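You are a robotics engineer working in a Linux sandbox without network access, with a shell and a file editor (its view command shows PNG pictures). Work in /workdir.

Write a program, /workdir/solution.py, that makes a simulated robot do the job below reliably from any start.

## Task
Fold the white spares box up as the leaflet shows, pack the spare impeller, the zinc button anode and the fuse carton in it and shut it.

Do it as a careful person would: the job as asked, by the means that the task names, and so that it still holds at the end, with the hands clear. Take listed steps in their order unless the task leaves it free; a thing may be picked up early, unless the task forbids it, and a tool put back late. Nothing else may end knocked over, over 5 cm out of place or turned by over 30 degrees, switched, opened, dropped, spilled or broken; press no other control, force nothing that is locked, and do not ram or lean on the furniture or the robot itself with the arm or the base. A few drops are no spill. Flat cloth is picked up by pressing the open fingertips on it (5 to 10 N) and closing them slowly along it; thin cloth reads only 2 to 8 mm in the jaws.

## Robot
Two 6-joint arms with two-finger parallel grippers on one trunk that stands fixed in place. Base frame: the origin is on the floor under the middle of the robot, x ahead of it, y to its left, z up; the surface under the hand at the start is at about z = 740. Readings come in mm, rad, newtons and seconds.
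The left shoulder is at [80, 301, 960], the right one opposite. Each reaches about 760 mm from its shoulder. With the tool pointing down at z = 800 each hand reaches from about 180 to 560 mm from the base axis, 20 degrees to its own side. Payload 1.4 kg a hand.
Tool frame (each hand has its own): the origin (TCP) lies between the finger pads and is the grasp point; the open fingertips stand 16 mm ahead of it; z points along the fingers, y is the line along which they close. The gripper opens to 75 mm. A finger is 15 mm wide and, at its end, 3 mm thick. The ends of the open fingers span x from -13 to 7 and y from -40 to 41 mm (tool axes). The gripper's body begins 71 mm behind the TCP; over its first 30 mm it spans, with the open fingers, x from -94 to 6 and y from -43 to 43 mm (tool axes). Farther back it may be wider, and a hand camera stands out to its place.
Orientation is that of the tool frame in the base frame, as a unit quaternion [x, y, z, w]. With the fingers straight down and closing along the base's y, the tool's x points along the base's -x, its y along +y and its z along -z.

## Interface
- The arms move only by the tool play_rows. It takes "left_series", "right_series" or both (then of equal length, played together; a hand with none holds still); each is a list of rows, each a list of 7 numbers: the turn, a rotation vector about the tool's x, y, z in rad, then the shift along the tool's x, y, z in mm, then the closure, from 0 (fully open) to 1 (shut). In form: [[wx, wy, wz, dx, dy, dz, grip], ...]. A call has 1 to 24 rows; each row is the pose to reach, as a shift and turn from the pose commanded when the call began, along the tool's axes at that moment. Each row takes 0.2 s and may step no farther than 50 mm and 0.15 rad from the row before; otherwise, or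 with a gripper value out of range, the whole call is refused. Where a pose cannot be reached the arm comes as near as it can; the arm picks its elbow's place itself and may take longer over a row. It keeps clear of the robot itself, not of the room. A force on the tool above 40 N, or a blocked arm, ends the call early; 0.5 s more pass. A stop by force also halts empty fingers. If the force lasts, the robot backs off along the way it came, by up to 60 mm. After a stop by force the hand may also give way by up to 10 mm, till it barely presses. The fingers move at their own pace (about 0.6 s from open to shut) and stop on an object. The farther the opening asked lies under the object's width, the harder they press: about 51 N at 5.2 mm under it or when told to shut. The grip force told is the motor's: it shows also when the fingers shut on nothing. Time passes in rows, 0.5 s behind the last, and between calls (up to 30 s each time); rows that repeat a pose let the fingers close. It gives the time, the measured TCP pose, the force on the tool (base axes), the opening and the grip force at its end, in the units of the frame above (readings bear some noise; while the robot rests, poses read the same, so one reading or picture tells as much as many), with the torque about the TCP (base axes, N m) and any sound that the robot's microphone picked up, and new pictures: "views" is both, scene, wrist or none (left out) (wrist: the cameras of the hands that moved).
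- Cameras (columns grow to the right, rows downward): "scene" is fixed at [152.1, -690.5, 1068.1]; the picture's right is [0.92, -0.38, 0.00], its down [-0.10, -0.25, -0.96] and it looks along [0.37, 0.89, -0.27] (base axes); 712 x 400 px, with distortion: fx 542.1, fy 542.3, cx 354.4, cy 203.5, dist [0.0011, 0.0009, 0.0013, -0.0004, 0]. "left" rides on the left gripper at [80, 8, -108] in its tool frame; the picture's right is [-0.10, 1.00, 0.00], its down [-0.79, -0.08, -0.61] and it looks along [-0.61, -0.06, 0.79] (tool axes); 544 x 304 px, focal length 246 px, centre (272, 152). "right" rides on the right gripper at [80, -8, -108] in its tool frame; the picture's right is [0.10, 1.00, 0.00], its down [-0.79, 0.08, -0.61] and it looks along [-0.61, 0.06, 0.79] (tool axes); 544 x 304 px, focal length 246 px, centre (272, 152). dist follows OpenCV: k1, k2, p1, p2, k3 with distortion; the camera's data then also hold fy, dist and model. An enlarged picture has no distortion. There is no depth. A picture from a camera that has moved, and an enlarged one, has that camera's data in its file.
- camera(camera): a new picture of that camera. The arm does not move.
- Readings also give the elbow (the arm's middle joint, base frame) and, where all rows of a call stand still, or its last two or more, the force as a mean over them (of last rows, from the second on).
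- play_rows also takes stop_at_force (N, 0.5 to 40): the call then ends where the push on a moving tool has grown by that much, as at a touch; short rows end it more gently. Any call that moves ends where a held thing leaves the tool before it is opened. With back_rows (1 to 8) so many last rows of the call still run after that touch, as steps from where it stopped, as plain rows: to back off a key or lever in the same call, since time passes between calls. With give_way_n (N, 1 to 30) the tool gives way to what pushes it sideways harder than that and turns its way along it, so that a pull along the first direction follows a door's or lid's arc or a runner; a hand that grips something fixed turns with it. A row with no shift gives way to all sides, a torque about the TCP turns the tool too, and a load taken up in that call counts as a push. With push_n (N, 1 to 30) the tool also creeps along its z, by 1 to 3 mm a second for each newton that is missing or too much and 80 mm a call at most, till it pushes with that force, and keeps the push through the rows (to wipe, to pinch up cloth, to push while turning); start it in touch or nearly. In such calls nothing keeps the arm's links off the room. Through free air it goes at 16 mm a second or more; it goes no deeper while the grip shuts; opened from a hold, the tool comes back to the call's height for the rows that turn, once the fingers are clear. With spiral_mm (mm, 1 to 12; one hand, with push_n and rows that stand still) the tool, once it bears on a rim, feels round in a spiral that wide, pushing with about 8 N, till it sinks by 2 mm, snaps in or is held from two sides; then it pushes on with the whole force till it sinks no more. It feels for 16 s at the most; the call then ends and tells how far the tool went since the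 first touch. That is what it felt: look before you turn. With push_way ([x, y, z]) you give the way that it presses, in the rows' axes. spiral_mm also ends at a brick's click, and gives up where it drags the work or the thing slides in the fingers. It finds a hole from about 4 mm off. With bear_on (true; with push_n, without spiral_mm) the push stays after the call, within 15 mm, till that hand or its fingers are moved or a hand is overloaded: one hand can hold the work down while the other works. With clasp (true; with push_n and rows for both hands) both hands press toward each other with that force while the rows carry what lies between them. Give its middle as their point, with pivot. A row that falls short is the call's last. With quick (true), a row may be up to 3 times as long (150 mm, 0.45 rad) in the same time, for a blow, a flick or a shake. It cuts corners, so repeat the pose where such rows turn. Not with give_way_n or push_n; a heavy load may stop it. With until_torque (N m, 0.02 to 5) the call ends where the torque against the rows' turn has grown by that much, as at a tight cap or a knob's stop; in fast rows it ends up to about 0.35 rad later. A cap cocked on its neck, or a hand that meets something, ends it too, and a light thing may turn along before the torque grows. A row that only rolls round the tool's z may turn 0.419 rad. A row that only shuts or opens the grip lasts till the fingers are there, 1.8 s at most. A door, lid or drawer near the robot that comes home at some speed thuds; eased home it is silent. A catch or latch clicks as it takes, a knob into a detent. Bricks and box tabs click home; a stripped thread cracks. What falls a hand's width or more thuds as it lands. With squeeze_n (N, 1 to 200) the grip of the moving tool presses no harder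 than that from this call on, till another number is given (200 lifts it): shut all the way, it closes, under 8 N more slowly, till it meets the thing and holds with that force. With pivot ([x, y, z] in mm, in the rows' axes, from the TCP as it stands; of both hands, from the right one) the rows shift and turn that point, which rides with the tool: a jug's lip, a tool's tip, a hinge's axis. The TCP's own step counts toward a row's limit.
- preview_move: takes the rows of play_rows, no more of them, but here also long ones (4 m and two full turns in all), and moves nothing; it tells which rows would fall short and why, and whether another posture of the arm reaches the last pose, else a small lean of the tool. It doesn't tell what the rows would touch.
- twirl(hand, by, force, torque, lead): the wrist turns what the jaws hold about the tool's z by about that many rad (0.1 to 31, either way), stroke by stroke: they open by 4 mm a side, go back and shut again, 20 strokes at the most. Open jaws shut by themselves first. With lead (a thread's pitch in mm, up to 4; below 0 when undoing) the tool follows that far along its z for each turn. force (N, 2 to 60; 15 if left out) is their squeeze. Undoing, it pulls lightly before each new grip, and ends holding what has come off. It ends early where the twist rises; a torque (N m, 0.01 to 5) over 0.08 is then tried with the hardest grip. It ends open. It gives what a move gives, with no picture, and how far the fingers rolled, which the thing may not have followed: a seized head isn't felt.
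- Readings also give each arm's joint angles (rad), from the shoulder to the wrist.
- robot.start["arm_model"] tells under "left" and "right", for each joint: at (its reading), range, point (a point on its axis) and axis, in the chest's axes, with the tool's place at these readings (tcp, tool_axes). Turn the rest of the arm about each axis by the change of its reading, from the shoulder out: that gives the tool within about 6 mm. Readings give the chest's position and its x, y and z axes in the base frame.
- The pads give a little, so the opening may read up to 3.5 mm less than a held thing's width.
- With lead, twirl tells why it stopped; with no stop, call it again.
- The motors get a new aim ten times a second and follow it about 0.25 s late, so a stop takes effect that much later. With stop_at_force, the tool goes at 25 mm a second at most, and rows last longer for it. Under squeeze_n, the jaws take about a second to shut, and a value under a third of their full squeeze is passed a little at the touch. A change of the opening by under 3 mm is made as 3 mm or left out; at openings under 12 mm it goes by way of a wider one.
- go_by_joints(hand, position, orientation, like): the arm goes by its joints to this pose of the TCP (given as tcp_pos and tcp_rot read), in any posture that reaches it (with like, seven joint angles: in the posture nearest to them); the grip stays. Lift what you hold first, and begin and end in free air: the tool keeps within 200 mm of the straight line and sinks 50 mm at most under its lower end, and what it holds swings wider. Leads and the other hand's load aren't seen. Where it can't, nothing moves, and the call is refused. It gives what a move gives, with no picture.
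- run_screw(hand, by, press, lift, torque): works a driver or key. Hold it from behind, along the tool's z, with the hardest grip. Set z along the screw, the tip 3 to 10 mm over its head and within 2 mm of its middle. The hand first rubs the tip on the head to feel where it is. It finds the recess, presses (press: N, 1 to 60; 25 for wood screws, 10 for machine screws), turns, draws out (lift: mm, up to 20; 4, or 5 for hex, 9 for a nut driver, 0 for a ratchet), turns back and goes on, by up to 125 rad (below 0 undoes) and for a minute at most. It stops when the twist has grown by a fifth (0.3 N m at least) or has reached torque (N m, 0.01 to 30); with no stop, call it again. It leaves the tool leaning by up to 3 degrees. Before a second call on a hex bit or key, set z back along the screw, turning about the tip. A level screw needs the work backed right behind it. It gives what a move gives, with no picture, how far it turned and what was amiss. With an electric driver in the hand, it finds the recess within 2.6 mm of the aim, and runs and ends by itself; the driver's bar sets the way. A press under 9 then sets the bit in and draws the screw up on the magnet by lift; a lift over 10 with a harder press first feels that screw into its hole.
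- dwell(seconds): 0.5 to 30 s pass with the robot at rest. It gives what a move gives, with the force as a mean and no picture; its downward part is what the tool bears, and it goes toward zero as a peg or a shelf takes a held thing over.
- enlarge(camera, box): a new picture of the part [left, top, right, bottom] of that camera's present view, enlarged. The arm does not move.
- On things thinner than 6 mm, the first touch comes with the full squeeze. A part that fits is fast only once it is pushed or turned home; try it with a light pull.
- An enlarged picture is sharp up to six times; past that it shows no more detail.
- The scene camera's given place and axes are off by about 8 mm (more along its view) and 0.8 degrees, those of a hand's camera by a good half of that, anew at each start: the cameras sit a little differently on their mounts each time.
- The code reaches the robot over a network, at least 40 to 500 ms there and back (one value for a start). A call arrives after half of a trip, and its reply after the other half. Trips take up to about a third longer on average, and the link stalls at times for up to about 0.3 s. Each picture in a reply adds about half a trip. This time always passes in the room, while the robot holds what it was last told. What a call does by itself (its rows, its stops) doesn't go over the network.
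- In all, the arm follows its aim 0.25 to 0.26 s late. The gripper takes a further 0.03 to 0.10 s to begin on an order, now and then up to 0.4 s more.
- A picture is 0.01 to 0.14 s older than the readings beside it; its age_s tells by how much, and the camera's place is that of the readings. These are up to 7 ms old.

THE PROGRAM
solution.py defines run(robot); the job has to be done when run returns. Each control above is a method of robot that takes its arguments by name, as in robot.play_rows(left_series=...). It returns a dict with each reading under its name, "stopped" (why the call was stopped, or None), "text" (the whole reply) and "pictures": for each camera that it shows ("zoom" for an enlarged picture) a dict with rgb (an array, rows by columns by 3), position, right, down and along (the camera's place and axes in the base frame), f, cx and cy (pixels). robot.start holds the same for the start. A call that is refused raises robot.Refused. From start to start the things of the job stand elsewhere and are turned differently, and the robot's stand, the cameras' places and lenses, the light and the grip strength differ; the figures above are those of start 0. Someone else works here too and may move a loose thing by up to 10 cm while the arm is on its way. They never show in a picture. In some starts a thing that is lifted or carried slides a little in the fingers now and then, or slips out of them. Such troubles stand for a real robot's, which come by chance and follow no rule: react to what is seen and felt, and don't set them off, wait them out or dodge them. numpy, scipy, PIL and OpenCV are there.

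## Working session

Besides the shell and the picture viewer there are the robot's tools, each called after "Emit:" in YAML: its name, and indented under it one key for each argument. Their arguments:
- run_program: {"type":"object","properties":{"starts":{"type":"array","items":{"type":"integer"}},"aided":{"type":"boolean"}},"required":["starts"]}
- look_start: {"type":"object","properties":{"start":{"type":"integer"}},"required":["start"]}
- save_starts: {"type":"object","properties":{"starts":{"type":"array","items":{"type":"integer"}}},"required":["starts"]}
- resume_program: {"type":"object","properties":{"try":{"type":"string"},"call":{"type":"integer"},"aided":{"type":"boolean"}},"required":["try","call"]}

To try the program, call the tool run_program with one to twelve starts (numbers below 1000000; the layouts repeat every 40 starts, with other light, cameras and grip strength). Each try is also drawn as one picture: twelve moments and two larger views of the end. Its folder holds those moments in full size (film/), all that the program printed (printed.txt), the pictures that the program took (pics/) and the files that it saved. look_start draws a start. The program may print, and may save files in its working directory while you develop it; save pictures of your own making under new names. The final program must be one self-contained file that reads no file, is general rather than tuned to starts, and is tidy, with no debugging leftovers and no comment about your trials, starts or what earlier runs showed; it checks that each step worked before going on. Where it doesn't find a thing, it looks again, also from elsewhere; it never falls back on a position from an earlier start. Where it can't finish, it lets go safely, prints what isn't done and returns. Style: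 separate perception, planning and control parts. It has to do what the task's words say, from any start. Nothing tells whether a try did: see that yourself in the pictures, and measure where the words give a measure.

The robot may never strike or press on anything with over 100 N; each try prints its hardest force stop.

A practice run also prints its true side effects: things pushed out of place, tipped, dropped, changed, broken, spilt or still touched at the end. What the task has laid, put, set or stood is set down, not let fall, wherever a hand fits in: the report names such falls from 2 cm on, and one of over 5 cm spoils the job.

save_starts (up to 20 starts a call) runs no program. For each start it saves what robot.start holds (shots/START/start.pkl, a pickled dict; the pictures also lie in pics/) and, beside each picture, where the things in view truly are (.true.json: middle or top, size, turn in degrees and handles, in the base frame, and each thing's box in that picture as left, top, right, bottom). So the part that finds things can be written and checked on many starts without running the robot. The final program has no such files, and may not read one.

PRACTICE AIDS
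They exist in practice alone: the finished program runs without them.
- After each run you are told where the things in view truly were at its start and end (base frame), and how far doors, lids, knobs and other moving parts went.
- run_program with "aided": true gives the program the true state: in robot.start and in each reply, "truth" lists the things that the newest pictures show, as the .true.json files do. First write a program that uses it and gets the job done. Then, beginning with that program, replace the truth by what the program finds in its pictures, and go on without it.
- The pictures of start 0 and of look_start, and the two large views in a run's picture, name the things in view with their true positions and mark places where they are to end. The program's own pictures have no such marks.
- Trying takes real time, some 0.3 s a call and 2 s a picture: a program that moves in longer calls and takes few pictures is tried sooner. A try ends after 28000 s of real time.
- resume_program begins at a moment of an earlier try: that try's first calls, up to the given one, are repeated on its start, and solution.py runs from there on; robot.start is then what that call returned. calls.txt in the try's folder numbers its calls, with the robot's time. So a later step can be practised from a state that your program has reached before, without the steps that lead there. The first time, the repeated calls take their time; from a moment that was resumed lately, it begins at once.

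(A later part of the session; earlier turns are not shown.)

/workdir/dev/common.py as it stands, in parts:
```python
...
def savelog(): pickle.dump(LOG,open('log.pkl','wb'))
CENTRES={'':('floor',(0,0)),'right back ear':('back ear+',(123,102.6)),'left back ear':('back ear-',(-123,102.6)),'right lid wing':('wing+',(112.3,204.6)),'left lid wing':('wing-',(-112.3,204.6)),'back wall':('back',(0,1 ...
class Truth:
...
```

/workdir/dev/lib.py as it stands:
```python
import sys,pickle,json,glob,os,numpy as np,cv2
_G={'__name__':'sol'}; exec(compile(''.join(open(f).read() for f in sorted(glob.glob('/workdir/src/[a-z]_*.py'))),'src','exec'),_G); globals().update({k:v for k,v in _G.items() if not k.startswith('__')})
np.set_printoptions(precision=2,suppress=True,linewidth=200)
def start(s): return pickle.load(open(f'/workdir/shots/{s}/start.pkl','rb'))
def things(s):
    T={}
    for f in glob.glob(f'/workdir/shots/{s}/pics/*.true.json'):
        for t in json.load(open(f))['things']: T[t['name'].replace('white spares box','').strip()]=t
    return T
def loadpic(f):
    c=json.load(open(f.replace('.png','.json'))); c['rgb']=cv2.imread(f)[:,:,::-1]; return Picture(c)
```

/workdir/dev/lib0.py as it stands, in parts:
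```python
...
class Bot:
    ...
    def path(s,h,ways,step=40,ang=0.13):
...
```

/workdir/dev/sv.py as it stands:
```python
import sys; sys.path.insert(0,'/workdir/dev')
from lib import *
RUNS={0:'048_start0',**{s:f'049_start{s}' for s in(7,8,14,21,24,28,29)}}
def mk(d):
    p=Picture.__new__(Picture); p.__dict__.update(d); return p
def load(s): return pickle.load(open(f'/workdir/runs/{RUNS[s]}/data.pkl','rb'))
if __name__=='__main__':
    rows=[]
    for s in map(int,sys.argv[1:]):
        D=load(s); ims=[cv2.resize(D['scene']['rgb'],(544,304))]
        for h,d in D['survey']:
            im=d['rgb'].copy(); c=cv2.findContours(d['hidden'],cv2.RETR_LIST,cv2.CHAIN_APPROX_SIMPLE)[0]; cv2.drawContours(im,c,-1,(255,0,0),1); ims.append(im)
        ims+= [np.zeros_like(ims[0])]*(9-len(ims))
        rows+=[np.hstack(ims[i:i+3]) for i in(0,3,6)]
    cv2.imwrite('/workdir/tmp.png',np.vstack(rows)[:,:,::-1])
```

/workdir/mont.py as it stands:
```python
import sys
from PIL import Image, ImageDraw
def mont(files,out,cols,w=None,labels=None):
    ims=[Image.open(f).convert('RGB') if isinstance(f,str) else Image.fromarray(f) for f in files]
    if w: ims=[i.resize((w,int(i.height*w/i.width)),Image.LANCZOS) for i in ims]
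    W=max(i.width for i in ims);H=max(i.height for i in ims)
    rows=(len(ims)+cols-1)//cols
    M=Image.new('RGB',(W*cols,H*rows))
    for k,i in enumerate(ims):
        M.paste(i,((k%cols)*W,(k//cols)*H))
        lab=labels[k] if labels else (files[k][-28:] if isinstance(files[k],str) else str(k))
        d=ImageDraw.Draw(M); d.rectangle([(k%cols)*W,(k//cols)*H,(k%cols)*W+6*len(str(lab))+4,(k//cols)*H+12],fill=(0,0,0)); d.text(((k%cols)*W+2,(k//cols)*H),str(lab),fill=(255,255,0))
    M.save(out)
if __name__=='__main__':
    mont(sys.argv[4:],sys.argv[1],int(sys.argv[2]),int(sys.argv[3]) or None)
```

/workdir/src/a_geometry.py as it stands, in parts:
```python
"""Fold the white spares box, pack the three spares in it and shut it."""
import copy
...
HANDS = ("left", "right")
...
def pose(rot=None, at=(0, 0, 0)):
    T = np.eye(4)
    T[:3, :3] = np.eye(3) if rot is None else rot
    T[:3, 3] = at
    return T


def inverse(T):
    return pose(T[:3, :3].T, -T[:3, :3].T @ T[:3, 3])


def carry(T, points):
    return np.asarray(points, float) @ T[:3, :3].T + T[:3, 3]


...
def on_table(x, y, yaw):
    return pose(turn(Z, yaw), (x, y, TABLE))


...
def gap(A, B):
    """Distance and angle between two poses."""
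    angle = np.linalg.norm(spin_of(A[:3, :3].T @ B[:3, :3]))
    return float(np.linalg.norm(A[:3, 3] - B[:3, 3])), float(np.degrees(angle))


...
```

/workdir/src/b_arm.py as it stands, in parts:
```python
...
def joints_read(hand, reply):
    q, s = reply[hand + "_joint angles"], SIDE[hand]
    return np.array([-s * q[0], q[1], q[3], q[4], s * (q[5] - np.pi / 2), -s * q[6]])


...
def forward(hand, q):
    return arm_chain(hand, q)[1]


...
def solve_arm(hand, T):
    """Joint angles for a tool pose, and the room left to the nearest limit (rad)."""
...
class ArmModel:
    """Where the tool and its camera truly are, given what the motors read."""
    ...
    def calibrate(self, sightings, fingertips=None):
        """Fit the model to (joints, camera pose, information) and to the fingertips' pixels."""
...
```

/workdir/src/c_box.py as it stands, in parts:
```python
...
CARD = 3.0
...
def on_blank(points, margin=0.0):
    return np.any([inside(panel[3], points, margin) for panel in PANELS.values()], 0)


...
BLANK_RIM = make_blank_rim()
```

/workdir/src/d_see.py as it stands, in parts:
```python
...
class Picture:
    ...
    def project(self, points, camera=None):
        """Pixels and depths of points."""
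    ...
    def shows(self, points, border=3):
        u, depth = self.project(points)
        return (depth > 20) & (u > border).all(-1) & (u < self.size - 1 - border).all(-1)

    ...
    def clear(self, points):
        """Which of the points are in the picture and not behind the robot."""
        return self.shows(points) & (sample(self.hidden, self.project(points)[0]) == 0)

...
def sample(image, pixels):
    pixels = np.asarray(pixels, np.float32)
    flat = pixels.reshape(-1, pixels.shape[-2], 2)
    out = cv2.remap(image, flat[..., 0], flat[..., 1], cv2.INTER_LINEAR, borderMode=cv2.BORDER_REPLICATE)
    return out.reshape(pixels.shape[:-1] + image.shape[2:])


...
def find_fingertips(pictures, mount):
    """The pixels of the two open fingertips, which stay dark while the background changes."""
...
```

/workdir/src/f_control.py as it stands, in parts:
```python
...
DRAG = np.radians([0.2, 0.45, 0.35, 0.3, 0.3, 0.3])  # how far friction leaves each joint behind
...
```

View /workdir/tmp.png

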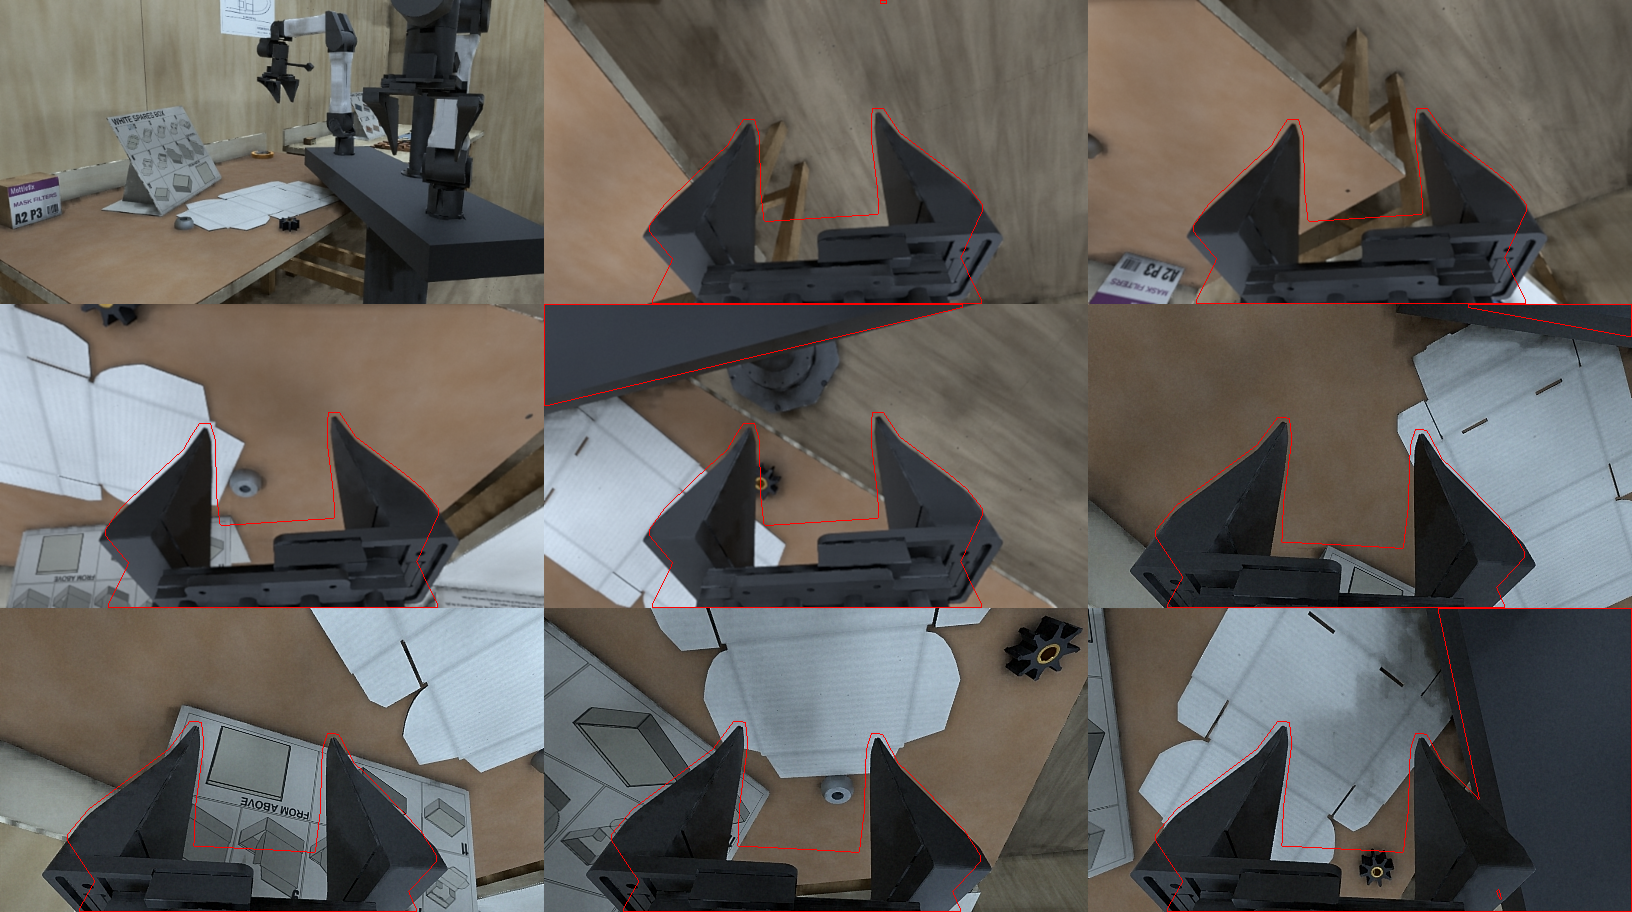

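```bash
cd /workdir && python3 dev/sv.py 14
```

```text
(no output)
```

View /workdir/tmp.png

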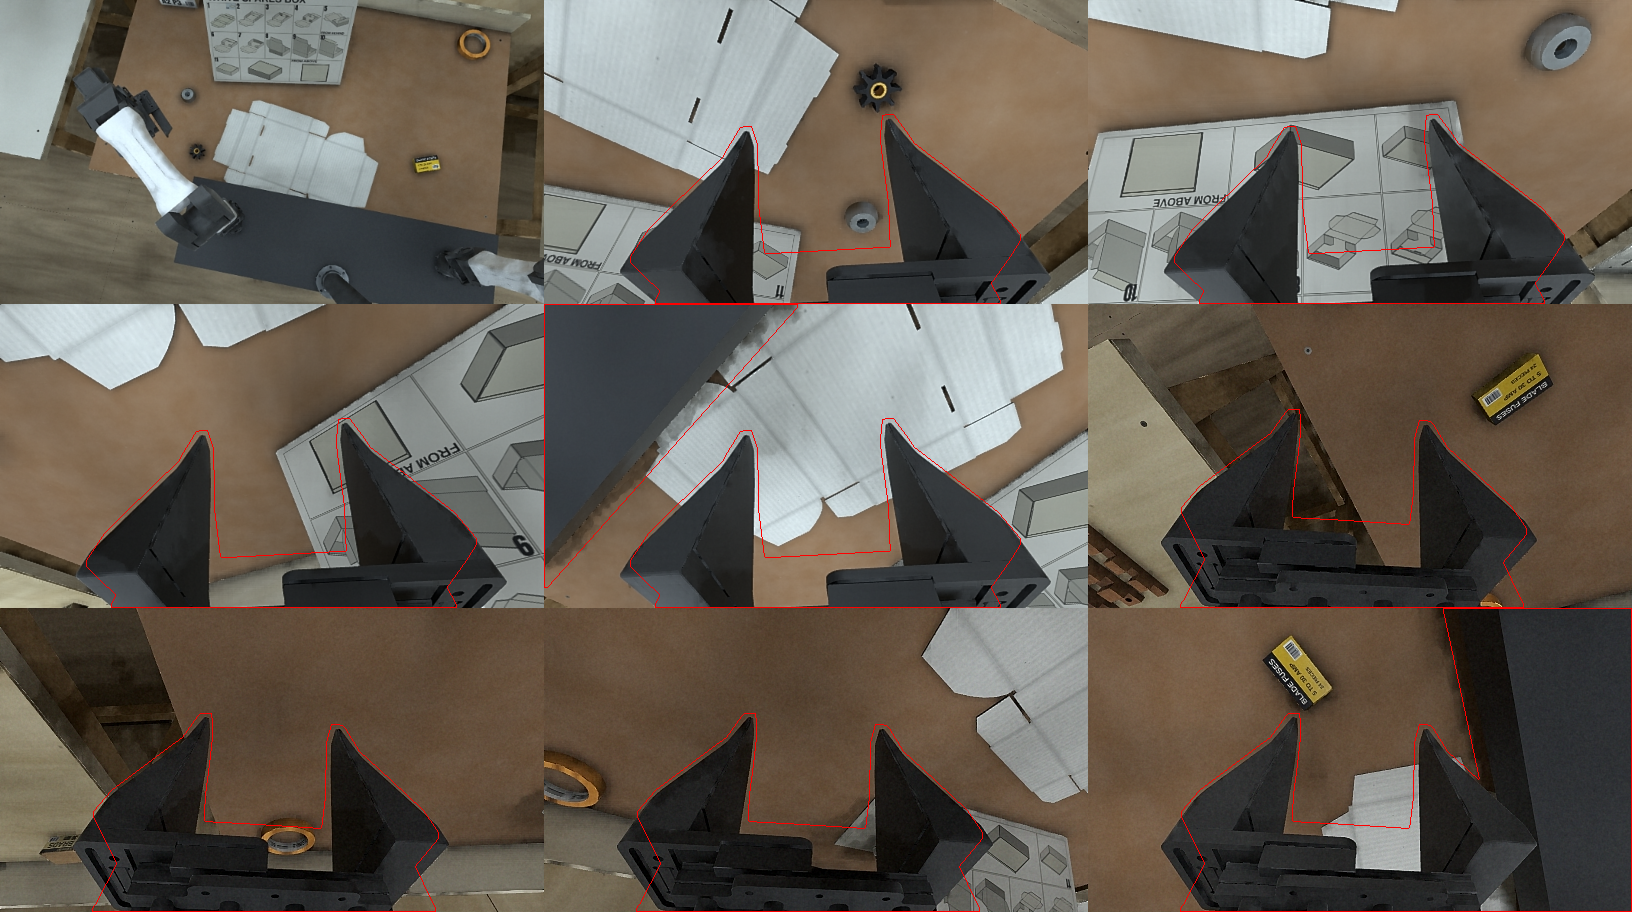

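```bash
cd /workdir && cat > dev/jc.py <<'E'
import sys; sys.path.insert(0,'/workdir/dev')
from sv import *
import time
def trueB(D):
    T={t['name'].replace('white spares box','').strip():t for t in D['truth']}
    C={'':(0,0),'right back ear':(123,102.6),'left back ear':(-123,102.6),'right lid wing':(112.3,204.6),'left lid wing':(-112.3,204.6),'back wall':(0,103.2),'right side':(123.1,0),'left side':(-123.1,0),'lid':(0,201.3),'inner wall':(0,-162.5),'wall top':(0,-133.1),'front wall':(0,-103.2),'lid flap':(0,294.7),'right front ear':(123,-102.5),'left front ear':(-123,-102.5)}
    f=lambda x:np.concatenate([carry(on_table(*x),[*C[k],0])[:2]-t['centre'][:2] for k,t in T.items() if k in C])
    return on_table(*least_squares(f,[*T['']['centre'][:2],T['']['yaw']]).x)
def models(D):
    M={}
    for h in HANDS: m=ArmModel.__new__(ArmModel); m.__dict__.update(D['x'][h]); M[h]=m
    return M
if __name__=='__main__':
  for s in RUNS:
    D=load(s); Bt=trueB(D); W=Bt@inverse(D['B']); M=models(D)
    for h in HANDS:
        m=M[h]; S=[(q,W@c,i) for q,c,i in D['S'][h]]; tips=find_fingertips([mk(d) for d in D['pics'][h]],m.mount); out=[]
        for sp in(12,0.5):
            m.SPREAD=ArmModel.SPREAD.copy(); m.SPREAD[6:9]=sp; m.SPREAD[9:12]*=sp/12; m.x=np.zeros(21)
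            m.calibrate(S,tips); r=m.calibrate(S,tips)
            print(s,h[0],sp,round(r,2),np.degrees(m.x[:6]).round(1),m.x[6:9].round(1),np.degrees(m.x[9:12]).round(1),m.x[12:15].round(1),np.degrees(m.x[15:]).round(1))
E
python3 dev/jc.py
```

```text
0 l 12 0.66 [ 0.1  0.2  0.4 -3.2 -1.6  1.1] [-12.1   0.4   1.7] [ 0.5 -0.7  0.4] [-0.5  1.7 -2.9] [ 0.3 -0.   0.1  0.4  0.2  0.9]
0 l 0.5 1.1 [-0.1 -1.5  2.5 -3.6 -0.8  0.6] [-2.4 -0.2  0.2] [ 0. -0. -0.] [ 0.4  2.3 -3.1] [ 0.5 -0.3  0.1  1.5  0.   1. ]
0 r 12 0.81 [-0.1  0.2  0.3  0.7  1.   1.1] [ 4.7 -0.4  0.7] [-0.4 -0.2 -0.3] [ 6.7  0.5 -6.7] [-0.2  0.2 -0.   0.2  0.   0.9]
0 r 0.5 0.93 [-0.8  0.7 -0.6  1.1  0.7  0.6] [0.8 0.1 0.1] [-0. -0. -0.] [ 6.8  0.8 -6.7] [-0.1  0.2  0.   0.3  0.2  1.2]
7 l 12 0.62 [-0.   0.1  0.2  0.5  0.5 -1.7] [4.3 1.3 0.9] [ 0.2 -0.1 -0.1] [-11.4  -2.6   8.2] [-0.2 -0.6  0.  -0.1  0.2  0.7]
7 l 0.5 0.73 [ 0.2  0.4 -0.5  0.8  0.7 -1.3] [0.7 0.3 0.1] [ 0. -0.  0.] [-11.4  -2.7   8.1] [-0.2 -0.7  0.  -0.4  0.1  0.8]
7 r 12 0.81 [-0.   0.2  0.   1.6 -0.1  2.2] [ 6.2 -1.4 -3.1] [-0.6 -0.7 -0.2] [ 2.4  0.1 10. ] [-0.2 -0.1 -0.3 -0.2  0.3  0.9]
7 r 0.5 1.05 [-0.7  0.9 -0.5  1.4 -1.   1.8] [ 1.  -0.  -0.1] [-0. -0. -0.] [2.6 0.4 9.9] [-0.1 -0.1 -0.2 -0.4  1.3  1.1]
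8 l 12 0.65 [-0.2  0.   0.3 -0.6  2.3 -0.2] [ 0.1 -1.5 -0.3] [ 0.6 -0.6 -0.6] [-7.1 -1.4  6.6] [-0.1 -0.1  0.5  0.1  0.2  0.9]
8 l 0.5 0.95 [-0.8  0.2  0.  -0.5  2.9 -0.3] [-0.1 -0.5 -0. ] [ 0. -0. -0.] [-7.  -1.4  6.7] [-0.1 -0.1  0.6 -0.   0.2  0.9]
8 r 12 0.84 [ 0.   0.2  0.2 -2.   0.8 -1.4] [-6.2 -0.5 -0.1] [-0.4 -0.5  0.1] [ 1.  -3.7  0.8] [-0.3 -0.6 -0.2  0.3  0.1  0.1]
8 r 0.5 1.06 [ 0.4 -0.6  1.3 -2.3  0.2 -1.2] [-1.4 -0.1 -0.1] [-0. -0.  0.] [ 1.3 -3.8  0.9] [-0.3 -0.7 -0.3  0.5  0.3 -0.3]
14 l 12 0.58 [-0.2  0.2 -0.  -2.3  3.1  6.3] [-8.9 -7.   2.5] [ 0.3 -0.  -0.7] [-2.4 -0.4  8.3] [-0.3 -0.3 -0.1  0.3  0.4  1.2]
14 l 0.5 1.04 [-2.1 -0.6  1.  -2.4  3.   5.1] [-1.2 -1.8  0.1] [ 0. -0. -0.] [-2.  -0.5  8.1] [-0.4 -0.4 -0.   1.   0.2  0.7]
14 r 12 0.69 [-0.1  0.2  0.5  1.6  0.3 -0.2] [ 9.2  0.5 -1. ] [-0.4 -0.4 -0.3] [-3.1 -0.2 -6. ] [-0.1 -0.  -0.2  0.6  0.6  1. ]
14 r 0.5 0.93 [-1.   1.2 -0.8  2.  -0.1 -0.9] [1.5 0.5 0.1] [-0. -0. -0.] [-3.8  0.7 -6.4] [ 0.2  0.2 -0.1  0.5  1.2  1.3]
21 l 12 0.64 [-0.   0.   0.  -1.1  0.1 -1.5] [-3.7  1.1 -0. ] [ 0.3 -0.2 -0.2] [ 4.9  1.8 -3.5] [-0.3 -0.   0.3  0.   0.1  0.6]
21 l 0.5 0.79 [-0.2 -0.4  0.6 -1.2  0.3 -1.4] [-1.1  0.1 -0. ] [ 0. -0. -0.] [ 5.3  1.7 -3.8] [-0.3 -0.1  0.3  0.2  0.2  0.6]
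21 r 12 0.77 [-0.1  0.1  0.5 -1.2  2.2  1.1] [-2.4 -3.1  0.5] [-0.8 -0.7 -0.4] [ 0.7  1.  -2.3] [ 0.3 -0.4  0.2  0.1  0.1  0.3]
21 r 0.5 1.16 [-0.5 -0.5  1.7 -1.5  1.4  0.8] [-0.6 -0.6 -0.1] [-0. -0. -0.] [ 0.7  1.2 -2.3] [ 0.4 -0.4  0.1  0.2  0.2  0.3]
24 l 12 0.72 [ 0.1  0.1  0.1 -1.4 -1.1 -1.3] [-5.   1.3  0.1] [ 0.1 -0.4  0.2] [ 5.6 -0.8  1.7] [-0.2 -0.1 -0.  -0.   0.1  1. ]
24 l 0.5 0.88 [ 0.3 -0.9  1.2 -1.7 -0.9 -1.3] [-1.2  0.1 -0.1] [ 0. -0.  0.] [ 5.9 -0.7  1.5] [-0.2 -0.1  0.   0.1 -0.1  0.8]
24 r 12 0.59 [-0.  -0.1  0.3  0.   0.3  0.7] [ 3.4 -0.5  2.3] [-0.9 -0.1 -0. ] [0.3 0.1 8.7] [-0.2 -0.7 -0.1 -0.   0.2  0.7]
24 r 0.5 0.77 [-0.3  0.6 -0.3  0.5 -0.1  0.2] [0.6 0.2 0.1] [-0. -0. -0.] [0.1 0.4 8.8] [-0.1 -0.6 -0.  -0.1  0.1  0.9]
28 l 12 0.67 [-0.   0.5  0.5 -0.4  1.1  0.7] [-0.  -2.8  1.3] [ 0.3 -0.6 -0.1] [-4.2  2.8  4.2] [-0.  -0.2 -0.4  0.3  0.2  1. ]
28 l 0.5 0.85 [-0.3  0.4 -0.  -0.1  1.6  0.5] [-0.1 -0.8  0.1] [ 0. -0. -0.] [-4.3  2.7  4.3] [-0.  -0.2 -0.4  0.3  0.5  1.1]
28 r 12 1.0 [-0.   0.2  0.6  0.6  0.8 -0.9] [6.  0.3 0. ] [-0.4 -0.7 -0.1] [2.7 0.5 6.2] [-0.2  0.2 -0.4 -0.1 -0.   1. ]
28 r 0.5 1.35 [-0.5  0.6 -0.4  1.   0.1 -1.2] [1.4 0.4 0. ] [-0. -0. -0.] [2.8 0.6 6.2] [-0.2  0.2 -0.3  0.   0.6  0.8]
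29 l 12 0.62 [-0.   0.1  0.1  1.3  0.4 -0.2] [ 6.8 -0.4 -0.5] [ 0.6 -0.3 -0.1] [-0.9  1.1 -6.3] [-0.1  0.2 -0.1  0.1  0.3  0.6]
29 l 0.5 0.85 [ 0.4  1.2 -1.   1.5  0.7  0.4] [ 1.1 -0.3  0.1] [ 0. -0.  0.] [-0.9  0.5 -6.3] [-0.3  0.1 -0.1  0.   0.2  0.9]
29 r 12 0.46 [ 0.  -0.   0.4  2.   0.5 -0.3] [11.1 -0.9 -0.6] [-0.7 -0.1  0.1] [-0.3  3.8  2.9] [ 0.  -0.3  0.   0.3 -0.   0.8]
29 r 0.5 1.03 [-0.3  0.9 -0.9  2.1 -0.1 -0.8] [ 3.6  0.1 -0.1] [-0. -0. -0.] [-0.8  3.9  2.9] [ 0.  -0.1  0.1 -0.4  0.7  0.3]
```

```bash
cd /workdir && cat > dev/fr.py <<'E'
import sys; sys.path.insert(0,'/workdir/dev')
from sv import *
for s in RUNS:
    L=pickle.load(open(f'/workdir/runs/{RUNS[s]}/log.pkl','rb'))
    for h in HANDS:
        E=[];Ld=[];Q=[];te=[]
        for l in L:
            if h in l['moved']:
                q=joints_read(h,l['reply']); E.append(np.degrees(q-l['told'][h])); Ld.append(l['lead'][h]/DRAG); Q.append(q); te.append(gap(forward(h,q),forward(h,l['wanted'][h]))[0])
        E,Ld=np.array(E),np.array(Ld); co=[np.linalg.lstsq(np.c_[Ld[:,j],np.ones(len(E))],E[:,j],rcond=None)[0] for j in range(6)]; co=np.array(co)
        res=E-Ld*co[:,0]-co[:,1]
        print(s,h[0],'fric',-co[:,0].round(2),'bias',co[:,1].round(2),'res',res.std(0).round(2),'tip',np.round([np.median(te),max(te)],1))
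E
python3 dev/fr.py
```

```text
0 l fric [0.16 0.34 0.31 0.08 0.23 0.15] bias [-0.01 -0.03 -0.01 -0.   -0.06 -0.02] res [0.21 0.27 0.42 0.32 0.14 0.24] tip [2.2 3.3]
0 r fric [0.27 0.27 0.24 0.21 0.23 0.25] bias [-0.13 -0.08  0.02  0.19 -0.03 -0.15] res [0.21 0.26 0.38 0.33 0.19 0.2 ] tip [2.5 4.7]
7 l fric [0.25 0.43 0.48 0.28 0.22 0.29] bias [ 0.05  0.04  0.11 -0.05  0.03  0.04] res [0.14 0.15 0.2  0.21 0.19 0.15] tip [1.3 2.5]
7 r fric [0.19 0.34 0.17 0.08 0.19 0.28] bias [ 0.01  0.15 -0.16  0.11 -0.07  0.01] res [0.07 0.2  0.37 0.28 0.25 0.12] tip [1.4 3.2]
8 l fric [0.18 0.41 0.35 0.37 0.22 0.18] bias [ 0.04 -0.03  0.05  0.1   0.05  0.01] res [0.12 0.24 0.37 0.21 0.14 0.15] tip [1.4 4.3]
8 r fric [0.18 0.43 0.41 0.21 0.25 0.21] bias [ 0.04 -0.16  0.3   0.01 -0.05  0.04] res [0.15 0.19 0.32 0.23 0.19 0.2 ] tip [2.1 4.2]
14 l fric [0.18 0.4  0.19 0.14 0.23 0.2 ] bias [ 0.01  0.07 -0.06 -0.04  0.04  0.  ] res [0.27 0.42 0.67 0.42 0.13 0.32] tip [2.4 4. ]
14 r fric [0.31 0.44 0.53 0.35 0.23 0.16] bias [ 0.09  0.06  0.13 -0.13  0.02  0.15] res [0.22 0.3  0.54 0.39 0.2  0.25] tip [2.1 4.7]
21 l fric [0.17 0.33 0.25 0.21 0.22 0.26] bias [-0.08 -0.   -0.02  0.1  -0.07 -0.06] res [0.16 0.31 0.6  0.48 0.19 0.24] tip [2.1 3.6]
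21 r fric [0.14 0.5  0.38 0.34 0.22 0.26] bias [-0.12 -0.08  0.    0.06  0.04 -0.03] res [0.17 0.43 0.7  0.39 0.2  0.26] tip [2.  4.1]
24 l fric [0.17 0.33 0.35 0.2  0.18 0.19] bias [-0.01 -0.06 -0.02  0.1  -0.01  0.08] res [0.12 0.18 0.25 0.16 0.2  0.13] tip [1.2 2.8]
24 r fric [0.19 0.42 0.28 0.2  0.25 0.17] bias [-0.03  0.02 -0.03  0.14  0.01 -0.01] res [0.16 0.2  0.31 0.17 0.18 0.17] tip [1.8 4.1]
28 l fric [0.12 0.37 0.36 0.19 0.22 0.22] bias [ 0.05 -0.    0.13 -0.16 -0.02 -0.12] res [0.11 0.21 0.25 0.17 0.19 0.17] tip [1.5 2.9]
28 r fric [0.22 0.37 0.27 0.21 0.25 0.32] bias [-0.02 -0.08  0.18 -0.09  0.02  0.06] res [0.14 0.2  0.25 0.13 0.2  0.18] tip [1.8 2.8]
29 l fric [0.17 0.41 0.17 0.09 0.14 0.25] bias [-0.06 -0.01 -0.06 -0.01  0.   -0.  ] res [0.13 0.24 0.4  0.23 0.13 0.2 ] tip [1.4 3.5]
29 r fric [0.28 0.35 0.36 0.27 0.31 0.32] bias [ 0.07 -0.05  0.21 -0.13 -0.01  0.05] res [0.15 0.23 0.33 0.19 0.15 0.15] tip [1.9 5.1]
```

```bash
cd /workdir && ls runs/049_start21/pics | head -8; cat runs/049_start21/pics/*_left.json | head -c 900; cat > dev/t3.py <<'E'
import sys; sys.path.insert(0,'/workdir/dev')
from jc import *
for s in (21,14):
    D=load(s); M=models(D)
    for h in HANDS:
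        fs=[f for f in sorted(glob.glob(f'/workdir/runs/{RUNS[s]}/pics/*_{h}.png')) if not os.path.basename(f).startswith('000')]
        for f,d in zip(fs,D['pics'][h]):
            p=loadpic(f); q=solve_arm(h,p.pose@inverse(M[h].mount))[0]; print(np.degrees(q-d['joints']).round(2),end='')
        print()
E
python3 dev/t3.py
```

```text
000_left.json
000_left.png
000_right.json
000_right.png
000_scene.json
000_scene.png
002_scene.json
002_scene.png
{"position": [217.0, 267.0, 1060.0], "right": [0.0998, 0.995, 0.0026], "down": [0.7858, -0.0804, 0.6133], "along": [0.6104, -0.0592, -0.7898], "f": 246.4, "cx": 272.0, "cy": 152.0, "age_s": 0.033}{"position": [489.1, 212.6, 976.4], "right": [0.8075, -0.4728, -0.3527], "down": [-0.3673, -0.8709, 0.3266], "along": [-0.4615, -0.1341, -0.8769], "f": 246.4, "cx": 272.0, "cy": 152.0, "age_s": 0.042}{"position": [278.5, 239.2, 994.8], "right": [0.772, -0.3633, 0.5216], "down": [-0.4979, -0.8557, 0.1409], "along": [0.3952, -0.3684, -0.8415], "f": 246.4, "cx": 272.0, "cy": 152.0, "age_s": 0.051}{"position": [431.0, 181.3, 983.8], "right": [0.6745, -0.3011, 0.674], "down": [-0.5251, -0.8375, 0.1513], "along": [0.519, -0.456, -0.723], "f": 246.4, "cx": 272.0, "cy": 152.0, "age_s": 0.031}{"position": [369.9, 43.4, 925.9], "right": [0.0361, 0.9627, -0.2681], "down": [0.8616, 0.106, 0.4964], "along": [-0.3   0.36 -0.7   0.43 -0.26 -0.22][-0.07  0.07 -0.32  0.25 -0.13 -0.11][-0.08  0.12 -0.39  0.35 -0.11 -0.13][ 0.08 -0.    0.05 -0.04 -0.03 -0.12][ 0.22  0.12  0.14 -0.2  -0.07  0.11][-0.18 -0.24  0.24 -0.04  0.04 -0.07][ 0.07  0.19 -0.27  0.05 -0.03 -0.01][-0.09  0.12 -0.55  0.34 -0.21 -0.05][-0.05 -0.03 -0.11  0.13  0.03 -0.12][ 0.09 -0.1   0.44 -0.37  0.07 -0.19]
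[ 0.04  0.05 -0.13  0.12  0.03 -0.04][ 0.08 -0.02 -0.06  0.1   0.03 -0.1 ][ 0.03 -0.16  0.38 -0.11 -0.09 -0.01][-0.01 -0.35  0.72 -0.45 -0.05 -0.05][ 0.12 -0.05  0.38 -0.15 -0.02  0.06][ 0.02 -0.   -0.02  0.11 -0.04 -0.02][-0.02  0.2  -0.23  0.23  0.03 -0.09][ 0.06 -0.25  0.56 -0.37 -0.03 -0.04][ 0.02  0.1  -0.04  0.11  0.08 -0.05][ 0.   -0.07  0.28 -0.07 -0.03 -0.11]
[-0.14 -0.12 -0.01  0.08 -0.01  0.01][-0.01 -0.14  0.25 -0.18 -0.02 -0.05][-0.16 -0.07  0.17 -0.05 -0.07  0.01][-0.18 -0.13  0.3   0.05 -0.12 -0.11][-0.08 -0.23  0.16 -0.   -0.04 -0.09][-0.19 -0.13  0.14  0.09 -0.05 -0.08][-0.06  0.22 -0.2   0.    0.04 -0.04][-0.31  0.04  0.22 -0.32  0.01 -0.2 ][-0.25 -0.17  0.33 -0.14 -0.06 -0.2 ][ 0.01  0.2  -0.42  0.14 -0.02  0.07]
[ 0.06 -0.22  0.18  0.03 -0.02 -0.17][-0.05 -0.   -0.06  0.05 -0.04 -0.07][ 0.06 -0.13  0.06 -0.    0.01  0.06][-0.14 -0.22  0.71 -0.29 -0.   -0.01][ 0.14 -0.17  0.2  -0.04  0.14  0.07][ 0.05 -0.03  0.04 -0.08  0.03  0.01][ 0.04 -0.12  0.09 -0.01 -0.   -0.07][-0.06 -0.12  0.22 -0.02  0.01  0.01][-0.13 -0.09  0.15  0.24 -0.05 -0.21][-0.01 -0.14  0.11 -0.02  0.14  0.04]
```

```bash
cd /workdir; ls runs/030_start35/pics | tail -60 | grep png | tr '\n' ' '; ls runs/030_start35/pics | grep -c true; ls runs/041_start35/pics | grep png | tr '\n' ' '; ls runs/040_start35/pics | grep png | tr '\n' ' '
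```

```text
146_scene.png 147_scene.png 162_scene.png 171_scene.png 189_scene.png 198_scene.png 215_scene.png 219_left.png 221_left.png 223_left.png 225_left.png 227_left.png 229_left.png 231_left.png 233_left.png 235_left.png 238_left.png 240_left.png 242_left.png 244_left.png 245_scene.png 0
417_scene.png 418_scene.png 420_scene.png 424_right.png 426_right.png 428_right.png 430_right.png 432_right.png 434_scene.png 379_scene.png 380_scene.png 382_scene.png 387_right.png 389_right.png 391_right.png 393_right.png 395_right.png 397_scene.png 399_scene.png 403_right.png 405_right.png 407_right.png 409_right.png 411_right.png 413_scene.png 
```

```bash
cd /workdir && python3 mont.py tmp.png 3 544 runs/030_start35/pics/{147,198,215}_scene.png runs/030_start35/pics/{219,231,244}_left.png runs/041_start35/pics/{420,434}_scene.png runs/041_start35/pics/432_right.png
```

```text
(no output)
```

View /workdir/tmp.png

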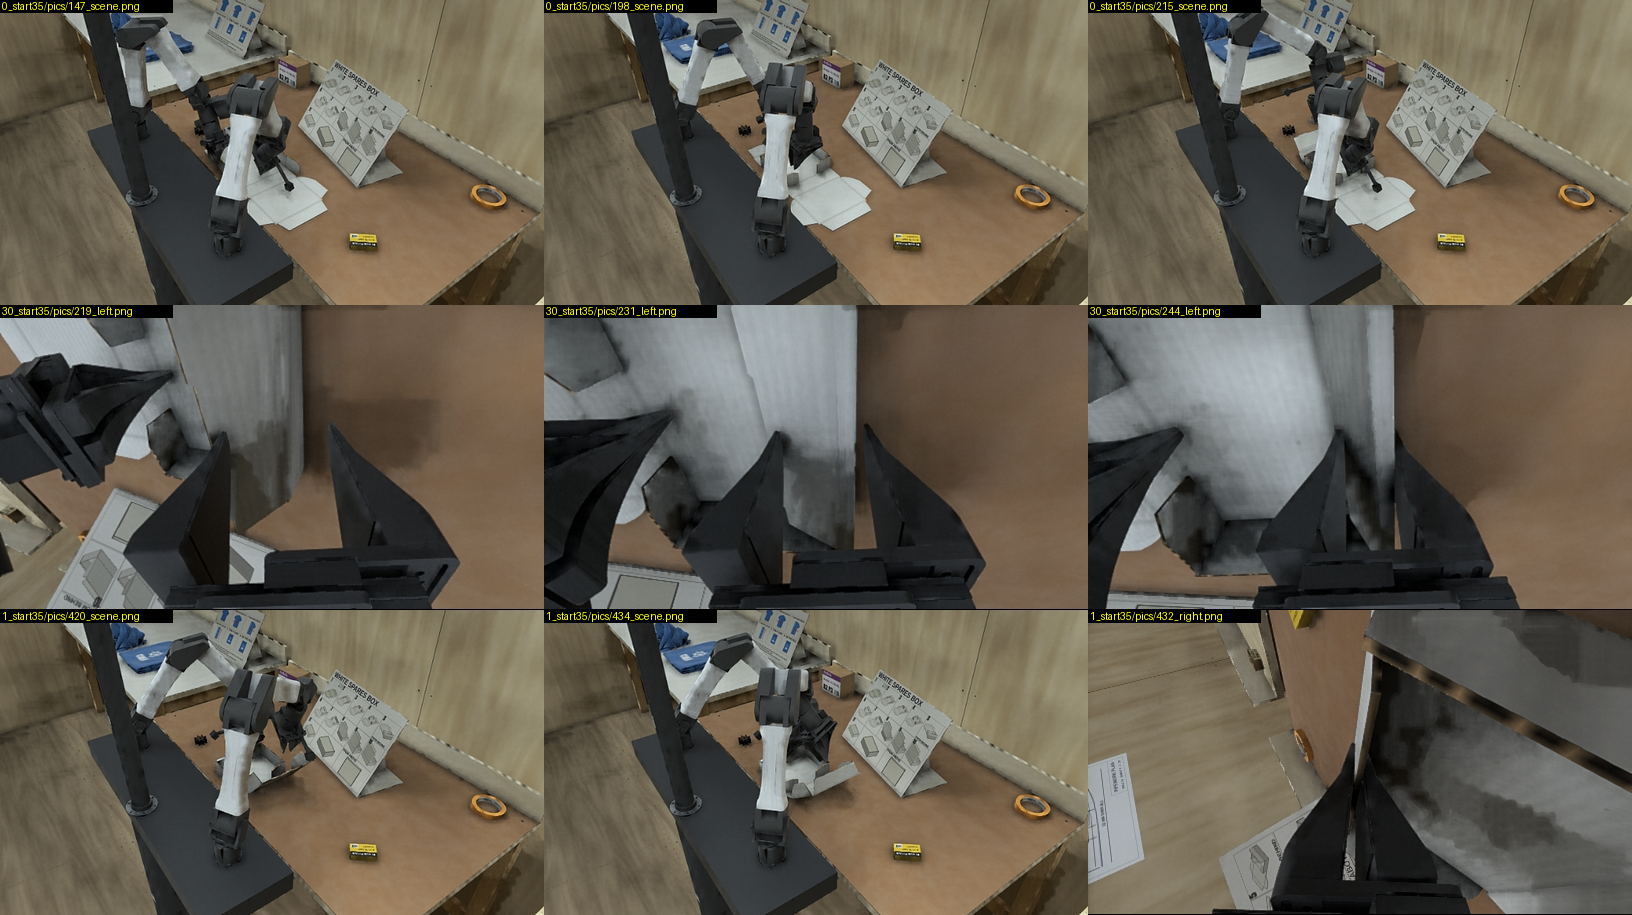

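```bash
cd /workdir && cat > dev/bm.py <<'E'
import sys; sys.path.insert(0,'/workdir/dev')
from jc import *
def chroma(rgb):
    g=np.log(cv2.GaussianBlur(rgb,(0,0),1.2).astype(np.float32)+4)
    return np.dstack([g[...,0]-g[...,1],g[...,1]-g[...,2],g.mean(-1)])
def pics(D):
    P={'scene':[mk(D['scene'])]}
    for h in HANDS: P[h]=[mk(d) for d in D['pics'][h]]+[mk(d) for k,d in D['survey'] if k==h]
    return P
if __name__=='__main__':
  rows=[]
  for s in RUNS:
    D=load(s); P=pics(D); B=D['B']
    ring=carry(B,BLANK_RIM[0]+22*BLANK_RIM[1]-CARD*Z); ring=ring[~on_blank(carry(inverse(B),ring),12)]; body=carry(B,BLANK_RIM[0]-15*BLANK_RIM[1])
    for c,ps in P.items():
        f=lambda pts:np.array([np.median(sample(chroma(p.rgb),p.project(pts)[0])[p.clear(pts)],0) for p in ps if p.clear(pts).sum()>40])
        t,w=f(ring),f(body); print(s,c,'table',np.median(t,0),t.std(0),'white',np.median(w,0),w.std(0),'diff',np.median(t,0)-np.median(w,0))
E
python3 dev/bm.py
```

```text
0 scene table [0.13 0.16 4.85] [0. 0. 0.] white [-0.09 -0.06  5.41] [0. 0. 0.] diff [ 0.21  0.22 -0.57]
0 left table [0.17 0.21 4.68] [0.   0.   0.09] white [-0.07 -0.04  5.27] [0.   0.   0.07] diff [ 0.24  0.25 -0.59]
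0 right table [0.12 0.17 4.75] [0.01 0.01 0.06] white [-0.11 -0.07  5.35] [0.   0.01 0.06] diff [ 0.24  0.24 -0.6 ]
7 scene table [0.2  0.24 4.81] [0. 0. 0.] white [-0.04 -0.    5.35] [0. 0. 0.] diff [ 0.24  0.24 -0.54]
7 left table [0.21 0.26 4.61] [0.   0.01 0.26] white [-0.03  0.01  5.2 ] [0.   0.   0.07] diff [ 0.24  0.24 -0.58]
7 right table [0.2  0.23 4.59] [0.   0.01 0.09] white [-0.04 -0.01  5.22] [0.   0.   0.03] diff [ 0.24  0.24 -0.62]
8 scene table [0.1  0.13 4.79] [0. 0. 0.] white [-0.12 -0.09  5.35] [0. 0. 0.] diff [ 0.22  0.22 -0.57]
8 left table [0.21 0.2  4.4 ] [0.04 0.02 0.08] white [-0.03 -0.03  5.01] [0.   0.   0.07] diff [ 0.24  0.23 -0.61]
8 right table [0.15 0.16 4.48] [0.   0.   0.04] white [-0.09 -0.07  5.08] [0.   0.   0.04] diff [ 0.24  0.23 -0.6 ]
14 scene table [0.17 0.23 4.6 ] [0. 0. 0.] white [-0.07 -0.01  5.2 ] [0. 0. 0.] diff [ 0.24  0.24 -0.6 ]
14 left table [0.17 0.22 4.66] [0.   0.   0.07] white [-0.06 -0.01  5.23] [0.   0.   0.09] diff [ 0.24  0.24 -0.57]
14 right table [0.22 0.26 4.4 ] [0.02 0.03 0.08] white [-0.02  0.02  4.97] [0.   0.   0.05] diff [ 0.24  0.24 -0.57]
21 scene table [0.17 0.2  4.83] [0. 0. 0.] white [-0.06 -0.04  5.41] [0. 0. 0.] diff [ 0.23  0.24 -0.58]
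21 left table [0.18 0.18 4.69] [0.04 0.02 0.05] white [-0.06 -0.05  5.3 ] [0.   0.   0.03] diff [ 0.24  0.23 -0.61]
21 right table [0.19 0.2  4.73] [0.03 0.02 0.06] white [-0.04 -0.04  5.31] [0.   0.   0.05] diff [ 0.24  0.24 -0.59]
24 scene table [0.2  0.24 4.74] [0. 0. 0.] white [-0.04 -0.01  5.35] [0. 0. 0.] diff [ 0.24  0.25 -0.61]
24 left table [0.18 0.22 4.63] [0.   0.   0.04] white [-0.06 -0.02  5.23] [0.   0.   0.06] diff [ 0.24  0.24 -0.6 ]
24 right table [0.19 0.23 4.7 ] [0.06 0.06 0.13] white [-0.05 -0.01  5.28] [0.   0.   0.05] diff [ 0.24  0.24 -0.59]
28 scene table nan nan white [-0.08 -0.08  5.47] [0. 0. 0.] diff [nan nan nan]
28 left table [0.13 0.11 4.95] [0.05 0.05 0.05] white [-0.09 -0.07  5.48] [0.   0.04 0.03] diff [ 0.22  0.17 -0.53]
28 right table [0.13 0.1  4.96] [0.01 0.02 0.06] white [-0.08 -0.04  5.5 ] [0.01 0.03 0.02] diff [ 0.21  0.14 -0.53]
29 scene table [0.11 0.13 4.65] [0. 0. 0.] white [-0.07 -0.05  5.22] [0. 0. 0.] diff [ 0.18  0.18 -0.57]
29 left table [0.16 0.16 4.63] [0.   0.   0.09] white [-0.07 -0.06  5.29] [0.02 0.02 0.17] diff [ 0.23  0.23 -0.66]
29 right table [0.13 0.16 4.46] [0.   0.   0.07] white [-0.11 -0.07  5.07] [0.   0.   0.08] diff [ 0.23  0.23 -0.61]
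numpy/_core/fromnumeric.py:3860: RuntimeWarning: Mean of empty slice.
  return _methods._mean(a, axis=axis, dtype=dtype,
numpy/_core/_methods.py:144: RuntimeWarning: invalid value encountered in scalar divide
  ret = ret.dtype.type(ret / rcount)
numpy/_core/_methods.py:222: RuntimeWarning: Degrees of freedom <= 0 for slice
  ret = _var(a, axis=axis, dtype=dtype, out=out, ddof=ddof,
numpy/_core/_methods.py:180: RuntimeWarning: invalid value encountered in divide
  arrmean = um.true_divide(arrmean, div, out=arrmean,
numpy/_core/_methods.py:214: RuntimeWarning: invalid value encountered in scalar divide
  ret = ret.dtype.type(ret / rcount)
```

```bash
cd /workdir && cat > dev/bm2.py <<'E'
import sys; sys.path.insert(0,'/workdir/dev')
from bm import *
cell=4.; low=np.array([0,-900.]); grid=np.stack(np.meshgrid(np.arange(250),np.arange(450),indexing='ij'),-1)*cell+low
pts=np.concatenate([grid,np.full(grid.shape[:2]+(1,),740.)],-1)
def maps(D):
    P=pics(D); B=D['B']
    ring=carry(B,BLANK_RIM[0]+22*BLANK_RIM[1]-CARD*Z); ring=ring[~on_blank(carry(inverse(B),ring),12)]; body=carry(B,BLANK_RIM[0]-15*BLANK_RIM[1])
    n=np.zeros(grid.shape[:2]); tab=n.copy(); grey=n.copy()
    for c,ps in P.items():
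        f=lambda pts:np.median(np.vstack([sample(chroma(p.rgb),p.project(pts)[0])[p.shows(pts)] for p in ps]),0)
        t,w=f(ring),f(body)
        for p in (ps if c=='scene' else ps[2:]):
            k=sample(chroma(p.rgb),p.project(pts)[0]); d=pts-p.pose[:3,3]; wt=p.clear(pts)*(-d[...,2]/np.linalg.norm(d,axis=-1)>.25)
            e=k-t; ist=(np.abs(e[...,0]-e[...,1])<.06)&(np.abs(e[...,0]+e[...,1])<.22)&(e[...,2]>-.9)
            isg=np.linalg.norm((k-w)[...,:2],axis=-1)<.12
            n+=wt; tab+=wt*ist; grey+=wt*isg
    return n,tab,grey
if __name__=='__main__':
  ims=[]
  for s in RUNS:
    n,tab,grey=maps(load(s)); im=np.dstack([grey/np.maximum(n,1),tab/np.maximum(n,1),(n-tab-grey)/np.maximum(n,1)])*255
    im=np.ascontiguousarray(im.clip(0,255).astype(np.uint8)[::-1,::-1]); cv2.putText(im,str(s),(5,20),0,.7,(255,255,255),2)
    for x in(200,300,400): im[249-int(x/cell),::6]=255
    ims.append(im)
  ims.append(ims[0]*0); cv2.imwrite('/workdir/tmp.png',np.vstack([np.hstack(ims[i:i+3]) for i in(0,3,6)]))
E
python3 dev/bm2.py
```

```text
(no output)
```

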